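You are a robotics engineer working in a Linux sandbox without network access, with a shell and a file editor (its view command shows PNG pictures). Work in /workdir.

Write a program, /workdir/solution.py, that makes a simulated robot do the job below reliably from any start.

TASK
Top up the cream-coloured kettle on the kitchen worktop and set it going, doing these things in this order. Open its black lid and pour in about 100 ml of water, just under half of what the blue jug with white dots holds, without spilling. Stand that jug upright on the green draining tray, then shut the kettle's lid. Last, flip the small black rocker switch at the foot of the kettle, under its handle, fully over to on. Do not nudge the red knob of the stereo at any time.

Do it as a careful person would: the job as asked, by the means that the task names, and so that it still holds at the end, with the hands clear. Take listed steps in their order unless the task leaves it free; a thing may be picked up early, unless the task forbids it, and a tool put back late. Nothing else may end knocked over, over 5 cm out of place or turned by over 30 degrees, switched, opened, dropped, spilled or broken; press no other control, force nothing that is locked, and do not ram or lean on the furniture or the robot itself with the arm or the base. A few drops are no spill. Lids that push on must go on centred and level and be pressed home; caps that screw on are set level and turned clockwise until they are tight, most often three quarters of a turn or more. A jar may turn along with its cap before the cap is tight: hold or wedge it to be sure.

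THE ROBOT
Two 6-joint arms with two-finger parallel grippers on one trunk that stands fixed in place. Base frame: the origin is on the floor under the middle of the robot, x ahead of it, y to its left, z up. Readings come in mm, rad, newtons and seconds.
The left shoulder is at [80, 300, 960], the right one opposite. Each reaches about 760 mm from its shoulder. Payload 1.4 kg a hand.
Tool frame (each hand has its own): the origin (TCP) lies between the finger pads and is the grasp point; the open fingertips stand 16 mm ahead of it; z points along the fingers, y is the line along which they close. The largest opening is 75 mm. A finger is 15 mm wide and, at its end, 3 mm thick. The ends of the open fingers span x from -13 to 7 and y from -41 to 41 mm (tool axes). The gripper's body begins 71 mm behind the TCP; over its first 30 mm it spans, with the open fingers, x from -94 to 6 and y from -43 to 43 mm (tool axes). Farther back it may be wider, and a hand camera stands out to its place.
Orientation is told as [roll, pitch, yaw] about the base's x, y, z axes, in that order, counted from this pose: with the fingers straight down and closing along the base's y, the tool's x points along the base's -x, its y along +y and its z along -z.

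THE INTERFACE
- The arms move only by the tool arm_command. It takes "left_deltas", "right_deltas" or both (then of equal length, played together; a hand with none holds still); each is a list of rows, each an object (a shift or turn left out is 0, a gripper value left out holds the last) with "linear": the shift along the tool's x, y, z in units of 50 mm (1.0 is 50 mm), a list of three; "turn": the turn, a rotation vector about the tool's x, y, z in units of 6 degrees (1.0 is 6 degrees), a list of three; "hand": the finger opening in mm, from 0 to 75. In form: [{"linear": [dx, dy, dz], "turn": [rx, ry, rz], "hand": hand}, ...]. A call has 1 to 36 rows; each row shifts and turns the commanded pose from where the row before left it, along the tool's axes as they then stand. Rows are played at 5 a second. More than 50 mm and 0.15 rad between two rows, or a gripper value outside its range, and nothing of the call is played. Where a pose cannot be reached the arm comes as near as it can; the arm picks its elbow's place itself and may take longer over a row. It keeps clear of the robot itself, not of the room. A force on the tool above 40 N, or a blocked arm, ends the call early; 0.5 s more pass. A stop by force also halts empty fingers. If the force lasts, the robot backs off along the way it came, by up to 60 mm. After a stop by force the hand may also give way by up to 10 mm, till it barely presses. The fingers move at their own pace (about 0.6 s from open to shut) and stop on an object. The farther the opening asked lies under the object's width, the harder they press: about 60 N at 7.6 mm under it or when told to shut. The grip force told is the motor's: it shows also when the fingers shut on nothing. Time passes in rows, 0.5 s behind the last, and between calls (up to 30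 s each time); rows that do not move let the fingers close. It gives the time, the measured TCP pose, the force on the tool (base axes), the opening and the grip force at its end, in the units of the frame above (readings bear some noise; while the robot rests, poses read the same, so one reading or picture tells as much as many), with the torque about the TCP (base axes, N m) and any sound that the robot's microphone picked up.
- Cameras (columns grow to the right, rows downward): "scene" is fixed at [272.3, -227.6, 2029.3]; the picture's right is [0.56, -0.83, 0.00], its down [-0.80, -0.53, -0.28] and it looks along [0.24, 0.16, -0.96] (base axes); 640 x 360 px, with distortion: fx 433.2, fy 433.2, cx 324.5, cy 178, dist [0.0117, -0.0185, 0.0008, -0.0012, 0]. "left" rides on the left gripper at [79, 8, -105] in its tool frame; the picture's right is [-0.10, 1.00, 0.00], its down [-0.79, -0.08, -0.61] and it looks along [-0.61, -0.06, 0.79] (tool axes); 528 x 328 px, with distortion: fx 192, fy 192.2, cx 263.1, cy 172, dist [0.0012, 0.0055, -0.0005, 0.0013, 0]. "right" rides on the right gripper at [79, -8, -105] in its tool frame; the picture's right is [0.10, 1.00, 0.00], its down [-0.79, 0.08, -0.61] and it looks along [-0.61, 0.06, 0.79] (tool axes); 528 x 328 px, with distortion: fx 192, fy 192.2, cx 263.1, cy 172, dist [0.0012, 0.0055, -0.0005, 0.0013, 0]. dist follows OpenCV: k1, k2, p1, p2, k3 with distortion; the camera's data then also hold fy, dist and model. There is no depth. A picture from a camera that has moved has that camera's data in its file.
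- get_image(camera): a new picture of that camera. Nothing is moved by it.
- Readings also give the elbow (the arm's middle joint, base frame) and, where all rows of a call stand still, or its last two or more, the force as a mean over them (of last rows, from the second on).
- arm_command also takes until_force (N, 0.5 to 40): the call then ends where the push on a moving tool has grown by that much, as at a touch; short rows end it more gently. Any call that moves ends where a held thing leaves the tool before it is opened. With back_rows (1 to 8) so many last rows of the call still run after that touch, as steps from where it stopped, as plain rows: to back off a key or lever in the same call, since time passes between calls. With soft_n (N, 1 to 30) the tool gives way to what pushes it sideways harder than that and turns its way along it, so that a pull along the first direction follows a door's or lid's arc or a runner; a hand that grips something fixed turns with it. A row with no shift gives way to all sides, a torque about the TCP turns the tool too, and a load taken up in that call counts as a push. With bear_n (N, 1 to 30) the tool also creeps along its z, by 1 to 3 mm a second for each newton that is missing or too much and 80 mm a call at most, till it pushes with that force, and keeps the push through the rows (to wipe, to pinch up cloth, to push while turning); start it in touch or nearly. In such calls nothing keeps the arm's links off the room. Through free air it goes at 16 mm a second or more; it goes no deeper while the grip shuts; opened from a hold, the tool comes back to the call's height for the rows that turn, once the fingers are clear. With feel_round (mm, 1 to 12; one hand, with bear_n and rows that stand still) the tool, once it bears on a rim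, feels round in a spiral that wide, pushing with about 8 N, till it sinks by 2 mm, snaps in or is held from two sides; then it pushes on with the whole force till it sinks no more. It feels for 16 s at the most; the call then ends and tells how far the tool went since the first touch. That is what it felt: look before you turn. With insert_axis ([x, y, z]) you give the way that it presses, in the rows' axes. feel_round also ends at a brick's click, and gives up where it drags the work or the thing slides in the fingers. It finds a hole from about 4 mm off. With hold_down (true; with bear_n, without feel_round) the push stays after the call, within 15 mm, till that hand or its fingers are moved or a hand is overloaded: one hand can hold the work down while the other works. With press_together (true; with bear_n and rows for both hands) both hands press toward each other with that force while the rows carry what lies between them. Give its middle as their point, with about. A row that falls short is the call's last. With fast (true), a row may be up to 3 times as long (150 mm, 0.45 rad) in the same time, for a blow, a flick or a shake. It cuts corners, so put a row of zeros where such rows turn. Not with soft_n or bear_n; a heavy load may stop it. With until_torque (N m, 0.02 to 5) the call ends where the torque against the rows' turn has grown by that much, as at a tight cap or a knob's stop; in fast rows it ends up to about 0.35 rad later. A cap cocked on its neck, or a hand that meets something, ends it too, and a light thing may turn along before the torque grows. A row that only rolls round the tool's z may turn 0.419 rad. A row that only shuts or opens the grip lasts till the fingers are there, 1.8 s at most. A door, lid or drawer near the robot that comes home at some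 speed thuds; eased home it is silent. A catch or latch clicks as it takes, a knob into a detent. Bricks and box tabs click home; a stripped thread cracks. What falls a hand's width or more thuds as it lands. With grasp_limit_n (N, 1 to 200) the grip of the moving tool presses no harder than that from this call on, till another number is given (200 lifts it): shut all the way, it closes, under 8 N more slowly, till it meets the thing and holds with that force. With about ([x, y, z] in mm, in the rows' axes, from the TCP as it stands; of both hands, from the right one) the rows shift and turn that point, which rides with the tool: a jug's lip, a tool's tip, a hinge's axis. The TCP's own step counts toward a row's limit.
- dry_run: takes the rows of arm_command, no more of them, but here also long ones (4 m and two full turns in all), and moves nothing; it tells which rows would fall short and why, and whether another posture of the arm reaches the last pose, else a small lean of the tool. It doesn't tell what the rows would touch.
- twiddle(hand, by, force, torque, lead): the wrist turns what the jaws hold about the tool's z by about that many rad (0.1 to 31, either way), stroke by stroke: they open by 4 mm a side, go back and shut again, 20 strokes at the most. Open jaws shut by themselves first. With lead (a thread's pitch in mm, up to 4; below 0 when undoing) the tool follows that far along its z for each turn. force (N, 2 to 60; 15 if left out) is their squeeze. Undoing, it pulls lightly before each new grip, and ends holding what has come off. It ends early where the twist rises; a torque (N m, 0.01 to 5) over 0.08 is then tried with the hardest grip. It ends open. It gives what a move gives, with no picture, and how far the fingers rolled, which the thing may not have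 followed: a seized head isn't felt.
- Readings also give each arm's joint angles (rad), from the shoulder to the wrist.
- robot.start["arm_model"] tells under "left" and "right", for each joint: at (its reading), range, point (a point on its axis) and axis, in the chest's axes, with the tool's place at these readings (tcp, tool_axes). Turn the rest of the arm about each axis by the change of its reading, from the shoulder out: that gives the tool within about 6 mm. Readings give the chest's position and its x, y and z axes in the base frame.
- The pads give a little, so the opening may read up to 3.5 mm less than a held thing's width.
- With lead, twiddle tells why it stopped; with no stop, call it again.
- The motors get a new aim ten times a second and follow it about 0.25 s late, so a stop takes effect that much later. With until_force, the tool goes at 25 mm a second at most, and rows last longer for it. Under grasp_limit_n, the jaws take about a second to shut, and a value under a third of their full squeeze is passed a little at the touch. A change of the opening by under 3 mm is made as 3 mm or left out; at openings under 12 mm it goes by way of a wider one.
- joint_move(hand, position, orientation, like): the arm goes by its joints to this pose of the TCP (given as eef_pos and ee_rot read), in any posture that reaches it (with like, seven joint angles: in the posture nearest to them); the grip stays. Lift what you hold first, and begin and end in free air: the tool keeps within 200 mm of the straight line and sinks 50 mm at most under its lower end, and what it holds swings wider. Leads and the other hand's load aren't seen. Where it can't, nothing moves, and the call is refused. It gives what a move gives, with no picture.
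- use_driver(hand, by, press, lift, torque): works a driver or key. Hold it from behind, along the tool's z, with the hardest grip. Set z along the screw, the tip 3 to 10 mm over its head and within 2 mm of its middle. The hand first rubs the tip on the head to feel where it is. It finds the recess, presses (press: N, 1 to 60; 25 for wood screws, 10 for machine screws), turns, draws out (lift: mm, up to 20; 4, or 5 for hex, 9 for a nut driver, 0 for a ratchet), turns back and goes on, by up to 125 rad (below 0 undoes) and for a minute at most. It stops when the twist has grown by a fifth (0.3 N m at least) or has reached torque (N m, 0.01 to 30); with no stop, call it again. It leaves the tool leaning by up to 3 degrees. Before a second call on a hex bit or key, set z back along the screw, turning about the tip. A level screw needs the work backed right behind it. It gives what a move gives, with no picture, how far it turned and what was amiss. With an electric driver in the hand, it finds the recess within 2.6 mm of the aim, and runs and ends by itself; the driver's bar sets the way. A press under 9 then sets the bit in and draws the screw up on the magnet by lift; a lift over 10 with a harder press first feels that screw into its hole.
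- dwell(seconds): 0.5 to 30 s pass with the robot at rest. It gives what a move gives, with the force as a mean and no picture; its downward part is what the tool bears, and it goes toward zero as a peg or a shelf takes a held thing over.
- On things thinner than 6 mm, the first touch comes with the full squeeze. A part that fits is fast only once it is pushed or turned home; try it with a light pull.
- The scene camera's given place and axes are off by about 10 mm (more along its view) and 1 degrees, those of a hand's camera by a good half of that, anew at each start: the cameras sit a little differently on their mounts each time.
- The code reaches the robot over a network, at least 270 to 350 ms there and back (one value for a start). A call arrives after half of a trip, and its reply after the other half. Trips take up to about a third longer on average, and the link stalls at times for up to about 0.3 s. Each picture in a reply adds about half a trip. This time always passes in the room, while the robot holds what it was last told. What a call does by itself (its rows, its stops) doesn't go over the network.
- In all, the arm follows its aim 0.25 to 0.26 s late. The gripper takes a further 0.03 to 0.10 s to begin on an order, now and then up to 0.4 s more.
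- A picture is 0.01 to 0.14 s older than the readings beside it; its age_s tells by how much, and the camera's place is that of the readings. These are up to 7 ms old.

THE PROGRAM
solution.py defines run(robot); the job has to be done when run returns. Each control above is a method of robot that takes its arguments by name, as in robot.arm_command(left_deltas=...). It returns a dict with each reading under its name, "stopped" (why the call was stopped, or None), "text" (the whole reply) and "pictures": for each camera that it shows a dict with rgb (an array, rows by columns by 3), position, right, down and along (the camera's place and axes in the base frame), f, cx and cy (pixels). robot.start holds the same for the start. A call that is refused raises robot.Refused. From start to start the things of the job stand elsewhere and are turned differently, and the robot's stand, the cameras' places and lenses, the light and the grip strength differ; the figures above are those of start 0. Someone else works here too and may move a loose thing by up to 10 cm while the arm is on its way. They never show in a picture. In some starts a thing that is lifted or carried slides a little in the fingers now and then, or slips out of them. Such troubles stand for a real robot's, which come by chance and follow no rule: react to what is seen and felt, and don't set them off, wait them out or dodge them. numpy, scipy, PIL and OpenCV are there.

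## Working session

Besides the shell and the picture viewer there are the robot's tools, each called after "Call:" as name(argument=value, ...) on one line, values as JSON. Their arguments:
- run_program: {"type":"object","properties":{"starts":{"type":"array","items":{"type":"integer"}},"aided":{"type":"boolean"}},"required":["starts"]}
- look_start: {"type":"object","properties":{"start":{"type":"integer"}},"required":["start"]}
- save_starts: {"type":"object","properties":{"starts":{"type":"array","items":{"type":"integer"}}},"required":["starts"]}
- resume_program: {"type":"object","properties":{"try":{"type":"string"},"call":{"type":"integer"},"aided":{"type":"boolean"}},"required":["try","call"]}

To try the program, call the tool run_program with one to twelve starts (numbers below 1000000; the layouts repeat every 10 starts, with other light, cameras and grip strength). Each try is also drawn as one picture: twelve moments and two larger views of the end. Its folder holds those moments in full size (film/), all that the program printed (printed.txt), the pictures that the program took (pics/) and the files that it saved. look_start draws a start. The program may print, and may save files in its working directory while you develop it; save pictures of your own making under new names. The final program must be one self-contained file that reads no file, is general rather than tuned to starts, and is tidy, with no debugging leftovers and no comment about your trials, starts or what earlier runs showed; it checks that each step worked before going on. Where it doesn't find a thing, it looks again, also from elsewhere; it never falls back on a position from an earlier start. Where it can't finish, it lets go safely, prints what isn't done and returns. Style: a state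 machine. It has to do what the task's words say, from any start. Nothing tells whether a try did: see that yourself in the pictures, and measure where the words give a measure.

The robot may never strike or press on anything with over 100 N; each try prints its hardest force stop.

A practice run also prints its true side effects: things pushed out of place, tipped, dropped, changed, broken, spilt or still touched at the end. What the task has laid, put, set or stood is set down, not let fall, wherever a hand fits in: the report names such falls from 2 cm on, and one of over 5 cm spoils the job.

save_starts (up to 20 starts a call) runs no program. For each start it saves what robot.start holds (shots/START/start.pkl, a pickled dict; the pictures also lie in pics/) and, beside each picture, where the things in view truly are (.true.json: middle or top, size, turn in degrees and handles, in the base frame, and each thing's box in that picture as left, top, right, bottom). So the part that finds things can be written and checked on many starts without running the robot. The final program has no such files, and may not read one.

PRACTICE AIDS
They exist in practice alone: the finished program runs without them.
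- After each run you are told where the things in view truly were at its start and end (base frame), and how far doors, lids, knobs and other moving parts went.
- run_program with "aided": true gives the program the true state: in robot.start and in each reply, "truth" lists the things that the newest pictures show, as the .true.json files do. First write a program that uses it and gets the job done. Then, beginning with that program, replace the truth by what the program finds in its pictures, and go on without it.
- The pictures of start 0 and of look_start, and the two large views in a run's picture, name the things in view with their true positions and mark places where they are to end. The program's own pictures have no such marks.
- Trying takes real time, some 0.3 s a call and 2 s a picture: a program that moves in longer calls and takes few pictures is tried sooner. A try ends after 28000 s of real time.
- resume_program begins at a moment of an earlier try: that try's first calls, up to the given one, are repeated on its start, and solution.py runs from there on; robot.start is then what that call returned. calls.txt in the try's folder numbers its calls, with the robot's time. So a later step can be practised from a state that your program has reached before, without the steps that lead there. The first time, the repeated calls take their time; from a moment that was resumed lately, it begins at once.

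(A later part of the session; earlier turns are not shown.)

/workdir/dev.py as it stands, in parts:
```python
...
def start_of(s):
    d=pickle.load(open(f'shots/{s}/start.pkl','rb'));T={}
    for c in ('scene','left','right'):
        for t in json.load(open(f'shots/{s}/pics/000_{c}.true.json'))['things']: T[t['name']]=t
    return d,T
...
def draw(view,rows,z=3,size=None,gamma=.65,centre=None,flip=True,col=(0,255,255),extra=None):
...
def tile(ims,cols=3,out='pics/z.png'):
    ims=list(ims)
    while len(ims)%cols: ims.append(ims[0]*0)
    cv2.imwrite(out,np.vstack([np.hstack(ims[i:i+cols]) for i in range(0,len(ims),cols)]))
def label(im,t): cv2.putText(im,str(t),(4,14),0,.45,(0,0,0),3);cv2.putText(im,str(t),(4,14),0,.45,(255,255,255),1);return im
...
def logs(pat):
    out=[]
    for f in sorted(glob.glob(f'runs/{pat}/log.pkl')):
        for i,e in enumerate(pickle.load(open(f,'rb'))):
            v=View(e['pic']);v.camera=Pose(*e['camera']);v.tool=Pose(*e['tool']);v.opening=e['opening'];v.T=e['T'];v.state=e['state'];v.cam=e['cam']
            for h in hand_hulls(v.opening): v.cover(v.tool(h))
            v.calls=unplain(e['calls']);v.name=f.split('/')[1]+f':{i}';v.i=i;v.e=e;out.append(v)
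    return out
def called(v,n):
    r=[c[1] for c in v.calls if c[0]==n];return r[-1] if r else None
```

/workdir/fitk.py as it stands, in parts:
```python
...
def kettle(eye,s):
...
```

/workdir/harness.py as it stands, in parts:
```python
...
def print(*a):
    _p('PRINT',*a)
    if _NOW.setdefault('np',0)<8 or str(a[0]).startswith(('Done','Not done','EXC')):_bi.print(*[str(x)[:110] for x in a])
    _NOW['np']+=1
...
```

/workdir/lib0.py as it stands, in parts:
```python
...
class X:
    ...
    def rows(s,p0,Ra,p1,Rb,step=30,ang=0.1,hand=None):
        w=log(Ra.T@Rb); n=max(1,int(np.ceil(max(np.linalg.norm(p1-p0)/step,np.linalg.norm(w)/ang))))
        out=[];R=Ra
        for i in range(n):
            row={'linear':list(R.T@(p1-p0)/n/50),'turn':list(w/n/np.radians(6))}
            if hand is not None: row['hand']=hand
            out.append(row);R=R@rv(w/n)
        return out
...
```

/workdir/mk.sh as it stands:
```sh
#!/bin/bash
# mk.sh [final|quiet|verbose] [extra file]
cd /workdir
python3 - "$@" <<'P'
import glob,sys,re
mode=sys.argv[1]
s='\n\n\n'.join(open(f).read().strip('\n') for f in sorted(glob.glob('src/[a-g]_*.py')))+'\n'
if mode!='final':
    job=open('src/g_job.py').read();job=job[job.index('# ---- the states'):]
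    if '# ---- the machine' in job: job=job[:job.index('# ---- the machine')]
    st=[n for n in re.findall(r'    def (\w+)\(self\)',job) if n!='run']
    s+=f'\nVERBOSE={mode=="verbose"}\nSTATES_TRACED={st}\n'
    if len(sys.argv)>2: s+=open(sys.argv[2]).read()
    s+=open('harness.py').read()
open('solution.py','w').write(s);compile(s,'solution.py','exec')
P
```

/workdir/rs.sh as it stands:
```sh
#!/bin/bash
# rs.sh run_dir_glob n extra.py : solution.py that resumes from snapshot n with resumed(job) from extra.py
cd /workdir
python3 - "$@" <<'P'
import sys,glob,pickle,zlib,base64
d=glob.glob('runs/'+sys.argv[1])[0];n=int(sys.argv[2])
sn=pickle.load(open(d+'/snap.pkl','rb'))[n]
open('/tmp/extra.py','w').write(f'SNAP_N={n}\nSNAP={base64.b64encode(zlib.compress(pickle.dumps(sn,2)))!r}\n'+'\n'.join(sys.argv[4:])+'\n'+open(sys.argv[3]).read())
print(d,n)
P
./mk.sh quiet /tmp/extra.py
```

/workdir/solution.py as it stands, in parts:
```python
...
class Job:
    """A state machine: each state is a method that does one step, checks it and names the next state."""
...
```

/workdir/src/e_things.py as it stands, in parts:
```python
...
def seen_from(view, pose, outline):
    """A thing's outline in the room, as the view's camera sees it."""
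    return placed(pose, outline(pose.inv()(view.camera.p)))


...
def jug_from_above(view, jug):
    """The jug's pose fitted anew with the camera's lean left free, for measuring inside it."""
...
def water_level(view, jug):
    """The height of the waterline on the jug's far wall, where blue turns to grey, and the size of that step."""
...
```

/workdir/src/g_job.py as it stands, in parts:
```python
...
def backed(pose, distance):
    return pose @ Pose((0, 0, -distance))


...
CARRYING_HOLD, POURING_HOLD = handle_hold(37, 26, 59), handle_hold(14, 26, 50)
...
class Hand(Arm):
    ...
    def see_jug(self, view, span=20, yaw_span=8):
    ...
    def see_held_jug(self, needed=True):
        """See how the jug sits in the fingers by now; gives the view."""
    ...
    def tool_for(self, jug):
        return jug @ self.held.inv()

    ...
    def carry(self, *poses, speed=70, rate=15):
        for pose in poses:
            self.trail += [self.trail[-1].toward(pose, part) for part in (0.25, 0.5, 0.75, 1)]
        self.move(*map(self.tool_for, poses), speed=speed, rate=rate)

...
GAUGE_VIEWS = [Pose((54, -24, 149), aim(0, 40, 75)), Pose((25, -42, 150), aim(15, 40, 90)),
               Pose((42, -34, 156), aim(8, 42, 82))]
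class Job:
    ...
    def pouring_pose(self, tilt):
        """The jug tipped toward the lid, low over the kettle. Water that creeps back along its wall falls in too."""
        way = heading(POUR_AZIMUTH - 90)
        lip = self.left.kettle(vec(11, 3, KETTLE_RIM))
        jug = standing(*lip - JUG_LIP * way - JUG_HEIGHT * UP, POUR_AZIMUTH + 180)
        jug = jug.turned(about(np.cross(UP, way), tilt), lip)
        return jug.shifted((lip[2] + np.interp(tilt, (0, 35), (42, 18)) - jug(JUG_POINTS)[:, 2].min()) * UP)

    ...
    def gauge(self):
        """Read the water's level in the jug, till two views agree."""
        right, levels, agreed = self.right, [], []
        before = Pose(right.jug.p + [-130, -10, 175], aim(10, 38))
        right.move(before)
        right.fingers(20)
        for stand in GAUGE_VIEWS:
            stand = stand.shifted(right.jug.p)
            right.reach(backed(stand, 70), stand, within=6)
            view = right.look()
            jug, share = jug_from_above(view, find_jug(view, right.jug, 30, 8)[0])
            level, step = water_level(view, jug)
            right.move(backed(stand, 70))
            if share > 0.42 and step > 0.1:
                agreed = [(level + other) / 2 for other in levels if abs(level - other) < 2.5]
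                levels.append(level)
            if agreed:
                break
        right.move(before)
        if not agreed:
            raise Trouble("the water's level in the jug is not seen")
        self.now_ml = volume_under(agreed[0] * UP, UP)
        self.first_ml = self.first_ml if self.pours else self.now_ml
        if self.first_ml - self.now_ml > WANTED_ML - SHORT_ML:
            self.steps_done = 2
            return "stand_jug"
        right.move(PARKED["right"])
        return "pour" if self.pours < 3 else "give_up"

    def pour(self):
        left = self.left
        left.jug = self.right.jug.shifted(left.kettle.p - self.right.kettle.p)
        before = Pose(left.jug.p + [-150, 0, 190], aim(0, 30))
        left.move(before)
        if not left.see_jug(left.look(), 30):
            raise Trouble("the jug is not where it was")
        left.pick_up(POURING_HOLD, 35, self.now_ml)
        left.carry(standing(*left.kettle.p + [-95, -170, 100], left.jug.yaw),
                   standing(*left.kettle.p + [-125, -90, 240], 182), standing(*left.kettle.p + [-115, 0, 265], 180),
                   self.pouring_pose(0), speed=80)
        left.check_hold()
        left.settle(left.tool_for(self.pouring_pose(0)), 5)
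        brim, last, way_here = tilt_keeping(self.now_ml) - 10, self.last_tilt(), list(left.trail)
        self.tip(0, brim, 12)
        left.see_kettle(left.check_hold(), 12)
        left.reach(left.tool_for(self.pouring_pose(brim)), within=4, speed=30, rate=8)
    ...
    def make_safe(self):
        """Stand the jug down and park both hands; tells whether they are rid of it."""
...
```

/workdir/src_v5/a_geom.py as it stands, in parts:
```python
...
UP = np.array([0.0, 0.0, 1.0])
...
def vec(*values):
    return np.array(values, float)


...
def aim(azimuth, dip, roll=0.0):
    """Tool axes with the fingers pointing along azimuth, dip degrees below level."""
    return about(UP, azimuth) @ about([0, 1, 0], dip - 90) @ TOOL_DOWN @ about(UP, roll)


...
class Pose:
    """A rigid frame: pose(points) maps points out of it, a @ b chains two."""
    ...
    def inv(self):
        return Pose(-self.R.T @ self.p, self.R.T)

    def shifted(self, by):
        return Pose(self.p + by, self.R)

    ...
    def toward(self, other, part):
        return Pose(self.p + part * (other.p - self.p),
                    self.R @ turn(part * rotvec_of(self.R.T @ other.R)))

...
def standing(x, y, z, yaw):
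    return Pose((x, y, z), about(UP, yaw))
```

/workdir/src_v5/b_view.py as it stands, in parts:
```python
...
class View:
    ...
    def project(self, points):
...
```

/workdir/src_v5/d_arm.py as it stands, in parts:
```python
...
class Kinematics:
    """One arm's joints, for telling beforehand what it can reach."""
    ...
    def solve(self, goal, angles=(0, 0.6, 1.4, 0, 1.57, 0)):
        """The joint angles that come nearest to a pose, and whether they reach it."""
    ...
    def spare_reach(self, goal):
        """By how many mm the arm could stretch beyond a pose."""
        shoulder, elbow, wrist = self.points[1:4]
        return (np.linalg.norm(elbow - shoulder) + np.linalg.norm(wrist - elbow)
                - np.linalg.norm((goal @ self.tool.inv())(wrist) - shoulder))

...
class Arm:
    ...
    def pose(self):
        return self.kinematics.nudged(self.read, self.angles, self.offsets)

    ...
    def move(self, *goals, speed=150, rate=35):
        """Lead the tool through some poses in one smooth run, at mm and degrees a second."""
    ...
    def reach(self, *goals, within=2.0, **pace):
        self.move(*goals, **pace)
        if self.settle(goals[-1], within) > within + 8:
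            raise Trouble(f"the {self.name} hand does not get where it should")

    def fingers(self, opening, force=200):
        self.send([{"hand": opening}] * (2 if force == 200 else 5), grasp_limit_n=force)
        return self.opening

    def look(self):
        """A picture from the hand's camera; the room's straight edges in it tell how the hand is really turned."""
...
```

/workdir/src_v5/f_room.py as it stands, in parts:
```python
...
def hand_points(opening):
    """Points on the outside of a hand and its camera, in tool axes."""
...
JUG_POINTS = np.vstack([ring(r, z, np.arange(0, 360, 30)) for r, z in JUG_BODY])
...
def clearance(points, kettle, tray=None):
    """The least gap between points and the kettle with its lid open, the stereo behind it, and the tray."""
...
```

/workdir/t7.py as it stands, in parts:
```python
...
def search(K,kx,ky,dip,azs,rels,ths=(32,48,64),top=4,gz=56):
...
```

View /workdir/runs/033_start68/film.png

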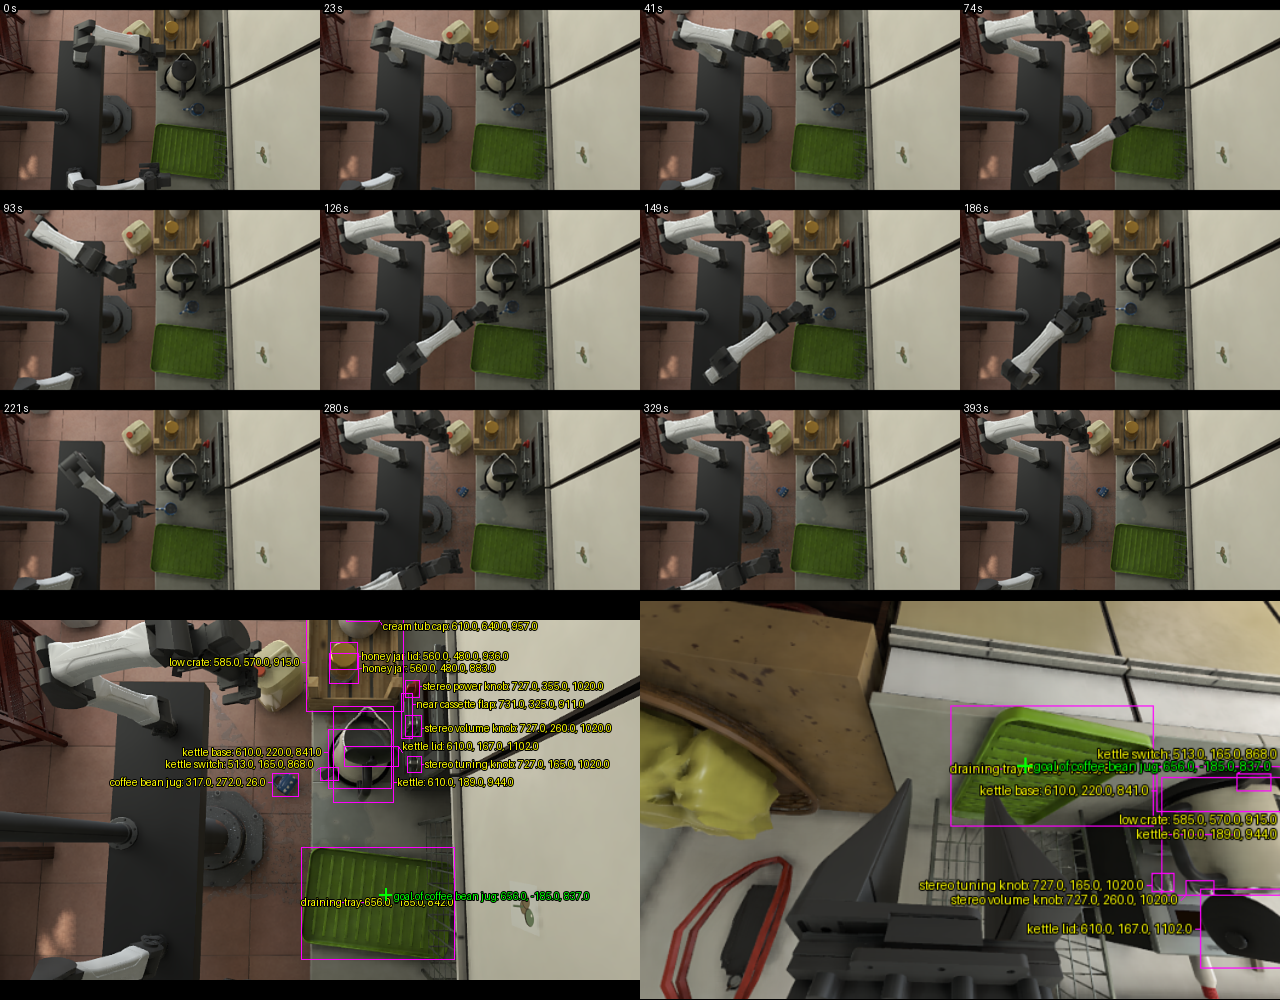

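```bash
cd /workdir && cat > t48.py <<'P'
exec(open('/workdir/dev.py').read());exec(open('/workdir/src/g_job.py').read())
d,T=start_of(7)
class H: pass
job=object.__new__(Job);job.left=H();K=Kinematics(d,'left')
def check(k,st,way):
    P=[st.shifted(35*UP)]+way;c=[];r=[];ok=True;ang=(0,.6,1.4,0,1.57,0)
    for a,b in zip(P,P[1:]):
        cc=[]
        for f in np.linspace(0,1,9):
            j=a.toward(b,f);tool=j@POURING_HOLD
            cc.append(clearance(np.vstack([j(JUG_POINTS),tool(hand_points(11))]),k));r.append(K.spare_reach(tool))
            ang,o=K.solve(tool,ang);ok&=o
        c.append(round(min(cc)))
    return c,round(min(r)),ok
for kx,ky in ((610,70),(660,120),(610,220)):
  k=job.left.kettle=standing(kx,ky,835,-90)
  for sx,sy in ((-68,-200),(-48,-170),(-68,-140),(-48,-150)):
    st=standing(*k.p+[sx,sy,0],184)
    old=[standing(*k.p+[-95,-170,100],184),standing(*k.p+[-125,-90,240],182),standing(*k.p+[-115,0,265],180),job.pouring_pose(0)]
    new=[standing(*k.p+[-68,min(sy,-165),100],184),standing(*k.p+[-75,-165,230],184),standing(*k.p+[-118,-100,255],182),standing(*k.p+[-115,0,265],180),job.pouring_pose(0)]
    print(kx,ky,sx,sy,'old',check(k,st,old),'new',check(k,st,new))
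P
python3 t48.py; python3 - <<'P'
import glob,re,numpy as np
for f in sorted(glob.glob('/workdir/runs/03[13]_*/log.txt')):
    L=open(f).read().split('== pour')[1].split('\n')
    g=lambda n:[np.array(re.search(r'P\(\[(.*?)\]',l)[1].split(),float) for l in L if n in l]
    print(f[23:25],(g('find_jug')[1]-g('find_kettle')[0])[:2].round(),end='; ')
P
```

```text
610 70 -68 -200 old ([54, 42, 31, 17], 25, True) new ([56, 49, 39, 27, 17], -3, True)
610 70 -48 -170 old ([20, 42, 31, 17], 44, True) new ([20, 36, 39, 27, 17], -3, True)
610 70 -68 -140 old ([24, 42, 31, 17], 50, True) new ([24, 34, 39, 27, 17], -3, True)
610 70 -48 -150 old ([9, 42, 31, 17], 50, True) new ([9, 34, 39, 27, 17], -3, True)
660 120 -68 -200 old ([54, 42, 31, 17], 47, True) new ([56, 49, 39, 27, 17], 14, True)
660 120 -48 -170 old ([20, 42, 31, 17], 61, True) new ([20, 36, 39, 27, 17], 14, True)
660 120 -68 -140 old ([24, 42, 31, 17], 68, True) new ([24, 34, 39, 27, 17], 14, True)
660 120 -48 -150 old ([9, 42, 31, 17], 68, True) new ([9, 34, 39, 27, 17], 14, True)
610 220 -68 -200 old ([54, 42, 31, 17], 129, True) new ([56, 49, 39, 27, 17], 106, True)
610 220 -48 -170 old ([20, 42, 31, 17], 129, True) new ([20, 36, 39, 27, 17], 106, True)
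610 220 -68 -140 old ([24, 42, 31, 17], 129, True) new ([24, 34, 39, 27, 17], 106, True)
610 220 -48 -150 old ([9, 42, 31, 17], 129, True) new ([9, 34, 39, 27, 17], 106, True)
40 [ -50. -201.]; 42 [ -60. -187.]; 43 [ -54. -197.]; 44 [ -59. -192.]; 45 [ -61. -165.]; 49 [ -60. -195.]; Traceback (most recent call last):
  File "<stdin>", line 5, in <module>
  File "<stdin>", line 4, in <lambda>
TypeError: 'NoneType' object is not subscriptable
```

```bash
cd /workdir && python3 - <<'P'
s=open('t48.py').read()
import re
s=re.sub(r"    new=.*","    new=[standing(*k.p+[-68,np.clip(sy,-185,-165),125],184),standing(*k.p+[-125,-90,240],182),standing(*k.p+[-115,0,265],180),job.pouring_pose(0)]",s)
s=s.replace("print(kx,ky,sx,sy,'old',check(k,st,old),'new',check(k,st,new))","print(kx,ky,sx,sy,check(k,st,new),check(k,st,[standing(*k.p+[-70,-178,125],184)]+new[1:]))")
open('t48.py','w').write(s)
P
python3 t48.py | head -8
```

```text
610 70 -68 -200 ([47, 40, 31, 17], 19, True) ([44, 40, 31, 17], 25, True)
610 70 -48 -170 ([20, 37, 31, 17], 32, True) ([20, 40, 31, 17], 26, True)
610 70 -68 -140 ([24, 34, 31, 17], 37, True) ([24, 40, 31, 17], 26, True)
610 70 -48 -150 ([9, 34, 31, 17], 37, True) ([9, 40, 31, 17], 26, True)
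660 120 -68 -200 ([47, 40, 31, 17], 39, True) ([44, 40, 31, 17], 46, True)
660 120 -48 -170 ([20, 37, 31, 17], 51, True) ([20, 40, 31, 17], 46, True)
660 120 -68 -140 ([24, 34, 31, 17], 55, True) ([24, 40, 31, 17], 46, True)
660 120 -48 -150 ([9, 34, 31, 17], 55, True) ([9, 40, 31, 17], 46, True)
```

```bash
cd /workdir && python3 - <<'P'
import glob,re,numpy as np
pos=lambda l:np.array(re.search(r'P\(\[(.*?)\]',l)[1].split(),float)
for f in sorted(glob.glob('/workdir/runs/03[13]_*/log.txt')):
    t=open(f).read()
    if '== stand_jug' not in t: continue
    a,b=t.split('== stand_jug')[:2]
    stale=[pos(l) for l in a.split('== fetch_jug')[-1].split('== gauge')[0].split('\n') if l.startswith('   find_jug')][-1]
    g=[pos(l) for l in a.split('== gauge')[-1].split('\n') if l.startswith('   find_jug')][-1]
    n=[pos(l) for l in b.split('\n') if l.startswith('   find_jug')][0]
    print(f[23:25],f'{np.linalg.norm(n-stale):.0f}/{np.linalg.norm(n-g):.0f}',end='; ')
P
python3 - <<'P'
s=open('/workdir/src/g_job.py').read()
old="standing(*left.kettle.p + [-95, -170, 100], left.jug.yaw)"
assert old in s
s=s.replace(old,"standing(*left.kettle.p + [-70, -178, 125], left.jug.yaw)")
open('/workdir/src/g_job.py','w').write(s)
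P
```

```text
40 20/6; 42 13/2; 43 17/4; 44 14/6; 45 14/8; 49 19/5; 57 18/11; 58 11/9; 61 11/6; 66 14/2; 67 17/12; 70 12/10; 71 15/8; 72 19/5; 73 14/4; 74 16/6; 75 32/8; 76 16/3; 79 18/9; 
```

```bash
cd /workdir && python3 - <<'P'
s=open('src/g_job.py').read()
old=s[s.index("        right, levels, agreed = self.right, [], []"):s.index("                agreed = [(level")]
new='''        right, place, levels, agreed = self.right, self.right.jug.p, [], []
        before = Pose(place + [-130, -10, 175], aim(10, 38))
        right.move(before)
        right.fingers(20)
        for stand in (stand.shifted(place) for stand in GAUGE_VIEWS):
            right.reach(backed(stand, 70), stand, within=6)
            view = right.look()
            seen = right.see_jug(view, 30)
            jug, share = jug_from_above(view, right.jug)
            level, step = water_level(view, jug)
            right.move(backed(stand, 70))
            if seen and share > 0.42 and step > 0.1:
'''
s=s.replace(old,new)
open('src/g_job.py','w').write(s)
P
python3 - <<'P'
import glob,re,numpy as np
yaw=lambda l:float(re.search(r'yaw (\S+)',l)[1])
sh=lambda l:float(re.search(r'\), (\S+)\)',l)[1])
o=[];m=[]
for f in sorted(glob.glob('/workdir/runs/03[13]_*/log.txt')):
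    t=open(f).read()
    if '== stand_jug' not in t: continue
    a,b=t.split('== stand_jug')[:2]
    G=[l for l in a.split('== gauge')[-1].split('\n') if l.startswith('   find_jug')]
    n=[l for l in b.split('\n') if l.startswith('   find_jug')][0]
    o.append(round((yaw(G[-1])-yaw(n)+180)%360-180));m+=[sh(l) for l in G]
print('yaw diffs',o,'least share',min(m))
P
cat > x_68.py <<'P'
def resumed(job):
    left=job.left
    left.see_held_jug();left.move(left.tool_for(left.trail[0].shifted(5 * UP)), speed=40, rate=10)
    try:
        left.carry(standing(*left.kettle.p + [-70, -178, 125], left.jug.yaw),
                   standing(*left.kettle.p + [-125, -90, 240], 182), standing(*left.kettle.p + [-115, 0, 265], 180),
                   job.pouring_pose(0), speed=80)
        print('carried')
    except Trouble as e: print('T',e);print('tool',left.pose.p)
    job.make_safe()
P
./rs.sh 033_start68 110 x_68.py
```

```text
yaw diffs [-1, -6, -9, -1, -2, 1, 0, 0, 0, -1, -1, -1, -1, 0, -2, -1, -1, 0, 0] least share 0.57
runs/033_start68 110
```

Call:
resume_program(try="033_start68", call=110, aided=true)

```text
start 68: the program ran to its end; ended at 242 s after 6 calls; force stops 0; side effects: bean jug tipped; spilled 166 ml or g; bean jug was dropped, not set down; something was spilt; picture: runs/034_start68/film.png
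truly, at the start (base frame, mm): kettle lid middle [611.0, 217.0, 1045.0], turned to -0.0 degrees (shut 0.0, open 82.0); coffee bean jug middle [676.0, 40.0, 875.0], turned 180.0 degrees; kettle middle [610.0, 189.0, 944.0], turned -90.0 degrees; draining tray middle [656.0, -185.0, 842.0], turned -97.0 degrees; kettle switch middle [513.0, 165.0, 868.0], turned to -0.0 degrees (shut 0.0, open 14.0); stereo power knob middle [727.0, 355.0, 1020.0], turned to 0.0 degrees (shut 0.0, open 70.0); kettle base middle [610.0, 220.0, 841.0], turned -90.0 degrees; honey jar middle [560.0, 480.0, 883.0], turned -120.0 degrees; honey jar lid middle [560.0, 480.0, 936.0], turned -120.0 degrees; far kitchen drawer middle [657.0, -260.0, 725.0], slid to 0.0 (shut 0.0, open 343.0); low crate middle [585.0, 570.0, 915.0], turned -90.0 degrees; near cassette flap middle [731.0, 325.0, 911.0], turned to -0.0 degrees (shut 0.0, open 38.0); middle kitchen drawer middle [657.0, 160.0, 725.0], slid to 0.0 (shut 0.0, open 343.0); far cassette flap middle [731.0, 195.0, 911.0], turned to -0.0 degrees (shut 0.0, open 38.0); stereo volume knob middle [727.0, 260.0, 1020.0], turned to 0.0 degrees (shut 0.0, open 240.0); stereo tuning knob middle [727.0, 165.0, 1020.0], turned to 0.0 degrees (shut 0.0, open 270.0)
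truly, at the end (base frame, mm): kettle lid middle [610.0, 167.0, 1102.0], turned to 82.0 degrees (shut 0.0, open 82.0); coffee bean jug middle [274.0, 261.0, 26.0], turned -87.0 degrees; kettle middle [610.0, 189.0, 944.0], turned -90.0 degrees; draining tray middle [656.0, -185.0, 842.0], turned -97.0 degrees; kettle switch middle [513.0, 165.0, 868.0], turned to 0.0 degrees (shut 0.0, open 14.0); stereo power knob middle [727.0, 355.0, 1020.0], turned to 0.0 degrees (shut 0.0, open 70.0); honey jar lid middle [560.0, 480.0, 936.0], turned -120.0 degrees; honey jar middle [560.0, 480.0, 883.0], turned -120.0 degrees; kettle base middle [610.0, 220.0, 841.0], turned -90.0 degrees; low crate middle [585.0, 570.0, 915.0], turned -90.0 degrees; stereo volume knob middle [727.0, 260.0, 1020.0], turned to 0.0 degrees (shut 0.0, open 240.0); cream tub cap middle [610.0, 640.0, 957.0], turned -140.0 degrees; near cassette flap middle [731.0, 325.0, 911.0], turned to -0.0 degrees (shut 0.0, open 38.0); stereo tuning knob middle [727.0, 165.0, 1020.0], turned to 0.0 degrees (shut 0.0, open 270.0)
truly, parts that move: kettle lid turns from 0 (shut) to 82 (open) degrees: -0 at the start, -0 to 82 on the way, 82 at the end; kettle switch turns from 0 (shut) to 14 (open) degrees: -0 at the start, -0 to -0 on the way, 0 at the end; stereo power knob turns from 0 (shut) to 70 (open) degrees: 0 at the start, 0 to 0 on the way, 0 at the end; far kitchen drawer slides from 0 (shut) to 343 (open) mm: 0 at the start, 0 to 0 on the way, 0 at the end; near cassette flap turns from 0 (shut) to 38 (open) degrees: -0 at the start, -0 to -0 on the way, -0 at the end; middle kitchen drawer slides from 0 (shut) to 343 (open) mm: 0 at the start, 0 to 0 on the way, -0 at the end; far cassette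 flap turns from 0 (shut) to 38 (open) degrees: -0 at the start, -0 to -0 on the way, -0 at the end; stereo volume knob turns from 0 (shut) to 240 (open) degrees: 0 at the start, 0 to 0 on the way, 0 at the end
T the left arm was stopped: stopped in row 8 (left hand): the held thing left the tool; the commanded pose is no
tool [ 498.9   48.9 1041. ]
While clearing out: the jug has left the fingers.
```

```bash
cd /workdir; cut -c1-175 runs/034_start68/log.txt | head -8; ls runs/034_start68/film | tr '\n' ' '; cat > t49.py <<'P'
exec(open('dev.py').read())
ims=[]
for pat in ('033_start68','031_start57','031_start58','033_start61'):
    v=[v for v in logs(pat) if called(v,'find_held_jug') and v.cam=='left'][0]
    jug=called(v,'find_held_jug')[0];rows=seen_from(v,jug,jug_outline);rows[:,10]=0
    ims.append(label(draw(v,rows,z=2,size=(140,190),centre=v.project(v.tool(vec(0,0,20))),flip=True),f'{v.name} {v.opening}'))
    print(v.name,(jug.inv()@v.tool).p.round(1),round(jug.tilt,1))
tile(ims,4)
P
python3 t49.py
```

```text
  look0 left #111 t=0 at [510.7  47.8 914.5] offs [-0.6 -2.8  3.5 -3.7 -2.2 -0.6] open 9.9
   find_held_jug (P([559.3  49.7 864.2] yaw -178.0 tilt 0.9), 0.72)  TRUE [555.5  41.8] z 855.0 yaw -178.0 tilt 1
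    move l #112 [510.9  48.7 925.1] err [-0.6 -0.8 -7.7] [ 0.1  0.5 -0.8] trim [ 3.6 -0.5 -2.1] lag 37 F [0.1, 1.2, -5.1]
   TEXT 113 ['heard: thud', 'stopped in row 8 (left hand): the held thing left the tool; the commanded pose is now the measured one']
PRINT T the left arm was stopped: stopped in row 8 (left hand): the held thing left the tool; the commanded pose is now the measured one
PRINT tool [ 498.9   48.9 1041. ]
PRINT While clearing out: the jug has left the fingers.
    move l #114 [ 320.  340. 1050.] err [-0.6 -0.7 -0.8] [ 0.3 -0.1  0.3] trim [0. 0. 0.] lag 1 F [-3.5, -0.6, -3.0]
00_0s.png 01_17s.png 02_28s.png 03_48s.png 04_74s.png 05_93s.png 06_106s.png 07_133s.png 08_157s.png 09_186s.png 10_209s.png 11_242s.png 033_start68:23 [51.8 -0.2 48.6] 3.7
031_start57:16 [49.9  0.1 52. ] 4.6
031_start58:22 [50.9  0.3 51.8] 0.9
033_start61:22 [49.2  0.5 51.5] 0.7
```

View /workdir/pics/z.png

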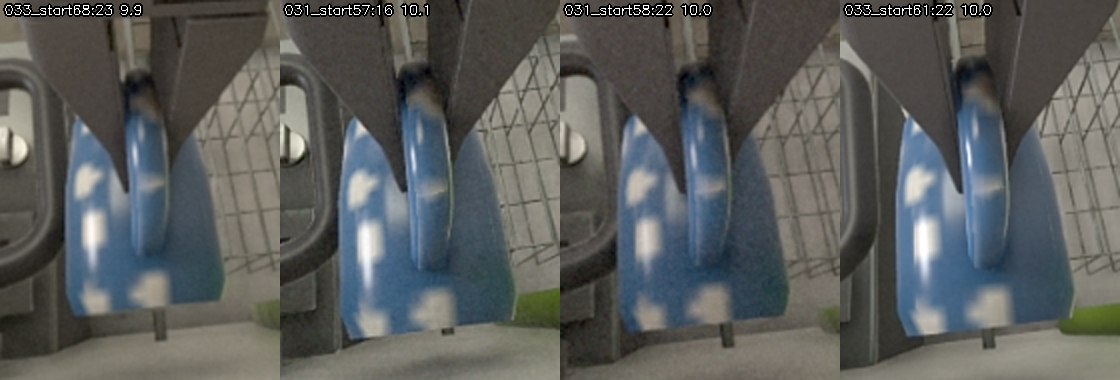

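```bash
cd /workdir && for s in 42 43; do awk '/== fetch_jug/{c=1} c' runs/031_start$s/log.txt | grep "^   find_jug\|jug_from\|==" | cut -c1-80 | sed -n '3,20p' | sed 's/ tilt.*),//' | tr -s ' ' | tr '\n' '|'; echo; done
```

```text
 find_jug (P([556.2 31.2 834.8] yaw -176.9 0.77) |== gauge #60 t=128.6| find_jug (P([558.3 32.6 833.5] yaw -177.0 0.76) | jug_from_above (P([557.1 34.4 834.6] yaw -177.4 0.80) | find_jug (P([556.1 32.2 834.1] yaw -176.2 0.61) | jug_from_above (P([556.9 30.8 833.7] yaw -177.3 0.64) |== pour #71 t=154.6| find_jug (P([554.2 28.6 836.1] yaw -174.2 0.80) | find_jug (P([552.9 25.3 832.8] yaw -175.6 0.73) | find_jug (P([562.3 20.1 832. ] yaw -174.2 0.73) |== gauge #108 t=241.8| find_jug (P([569.9 27.8 836.4] yaw -173.8 0.65) | jug_from_above (P([570. 27.9 836.5] yaw -173.7 0.62) | find_jug (P([566.9 28.2 833.7] yaw -177.5 0.57) | jug_from_above (P([566.2 28.1 833.8] yaw -177.6 0.58) |== stand_jug #117 t=263.8| find_jug (P([568.5 26.7 834.8] yaw -171.7 0.74) | find_jug (P([ 627.9 -282.2 832. ] yaw 179.5 0.88) |
 find_jug (P([ 557.2 -120.8 834.6] yaw -176.0 0.78) |== gauge #58 t=128.3| find_jug (P([ 559. -124.6 830.5] yaw -177.5 0.77) | jug_from_above (P([ 559.2 -124.5 830.4] yaw -177.4 0.79) | find_jug (P([ 557.5 -122.9 831.4] yaw -176.1 0.74) | jug_from_above (P([ 557.2 -122.9 831.3] yaw -176.1 0.73) |== pour #68 t=152.7| find_jug (P([ 553.3 -130.3 829.7] yaw -173.5 0.83) | find_jug (P([ 551.6 -130.2 828.4] yaw -175.8 0.64) | find_jug (P([ 564.7 -136.3 829.9] yaw -172.1 0.62) |== gauge #108 t=249.1| find_jug (P([ 569. -134.8 830.7] yaw -172.9 0.65) | jug_from_above (P([ 569.2 -134.8 830.7] yaw -172.8 0.69) | find_jug (P([ 567.4 -132.6 830.6] yaw 178.9 0.58) | jug_from_above (P([ 566.6 -132.4 830.7] yaw 179.0 0.60) |== stand_jug #117 t=270.2| find_jug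 (P([ 568.7 -133.3 834.6] yaw -171.9 0.80) | find_jug (P([ 657.7 -381.6 835.2] yaw 178.9 0.90) |
```

```bash
cd /workdir && ./mk.sh final && cp -r src src_v6 && cp solution.py final_v6.py && python3 - <<'P'
import ast,re,collections
s=open('solution.py').read();t=ast.parse(s)
words=collections.Counter(re.findall(r'\w+',s))
names={n.name for n in ast.walk(t) if isinstance(n,(ast.FunctionDef,ast.ClassDef))}|{x.id for n in ast.walk(t) if isinstance(n,ast.Assign) for tg in n.targets for x in ast.walk(tg) if isinstance(x,ast.Name)}
print('unused:',[n for n in names if words[n]<2],'| lines',s.count('\n'),'| longest',max(map(len,s.split('\n'))))
print('file/truth use:',re.findall(r'\bopen\(|truth|pickle|imwrite|np\.load|_LOG',s),'| prints',s.count('print('))
P
head -14 solution.py; grep -n -i "trial\|start [0-9]\|earlier\|debug" solution.py
```

```text
unused: ['__call__', '__matmul__'] | lines 1392 | longest 118
file/truth use: [] | prints 4
import itertools

import cv2
import numpy as np
from scipy.spatial.transform import Rotation

UP = np.array([0.0, 0.0, 1.0])
TOOL_DOWN = np.diag([-1.0, 1.0, -1.0])


# ------------------------------------------------------------------ geometry

def vec(*values):
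    return np.array(values, float)
```

```bash
cd /workdir && python3 - <<'P'
s=open('src/a_geom.py').read()
s='''"""Top up the kettle from the dotted jug, stand the jug on the tray, shut the lid and switch the kettle on.

The things are found by fitting their outlines to the hand cameras' pictures. The right hand fetches the jug, reads
its water level before and after the pour and stands it on the tray; the left hand pours and works the lid and the
switch. The state machine is the class Job.
"""
'''+s
open('src/a_geom.py','w').write(s)
P
./mk.sh final && cp solution.py final_v6.py && python3 -c "import solution; print(solution.run)" && rm -rf __pycache__ && md5sum solution.py
```

```text
<function run at 0x7f1e7ed49e40>
27abb0df2cc9b54446aebd0111a5c368  solution.py
```

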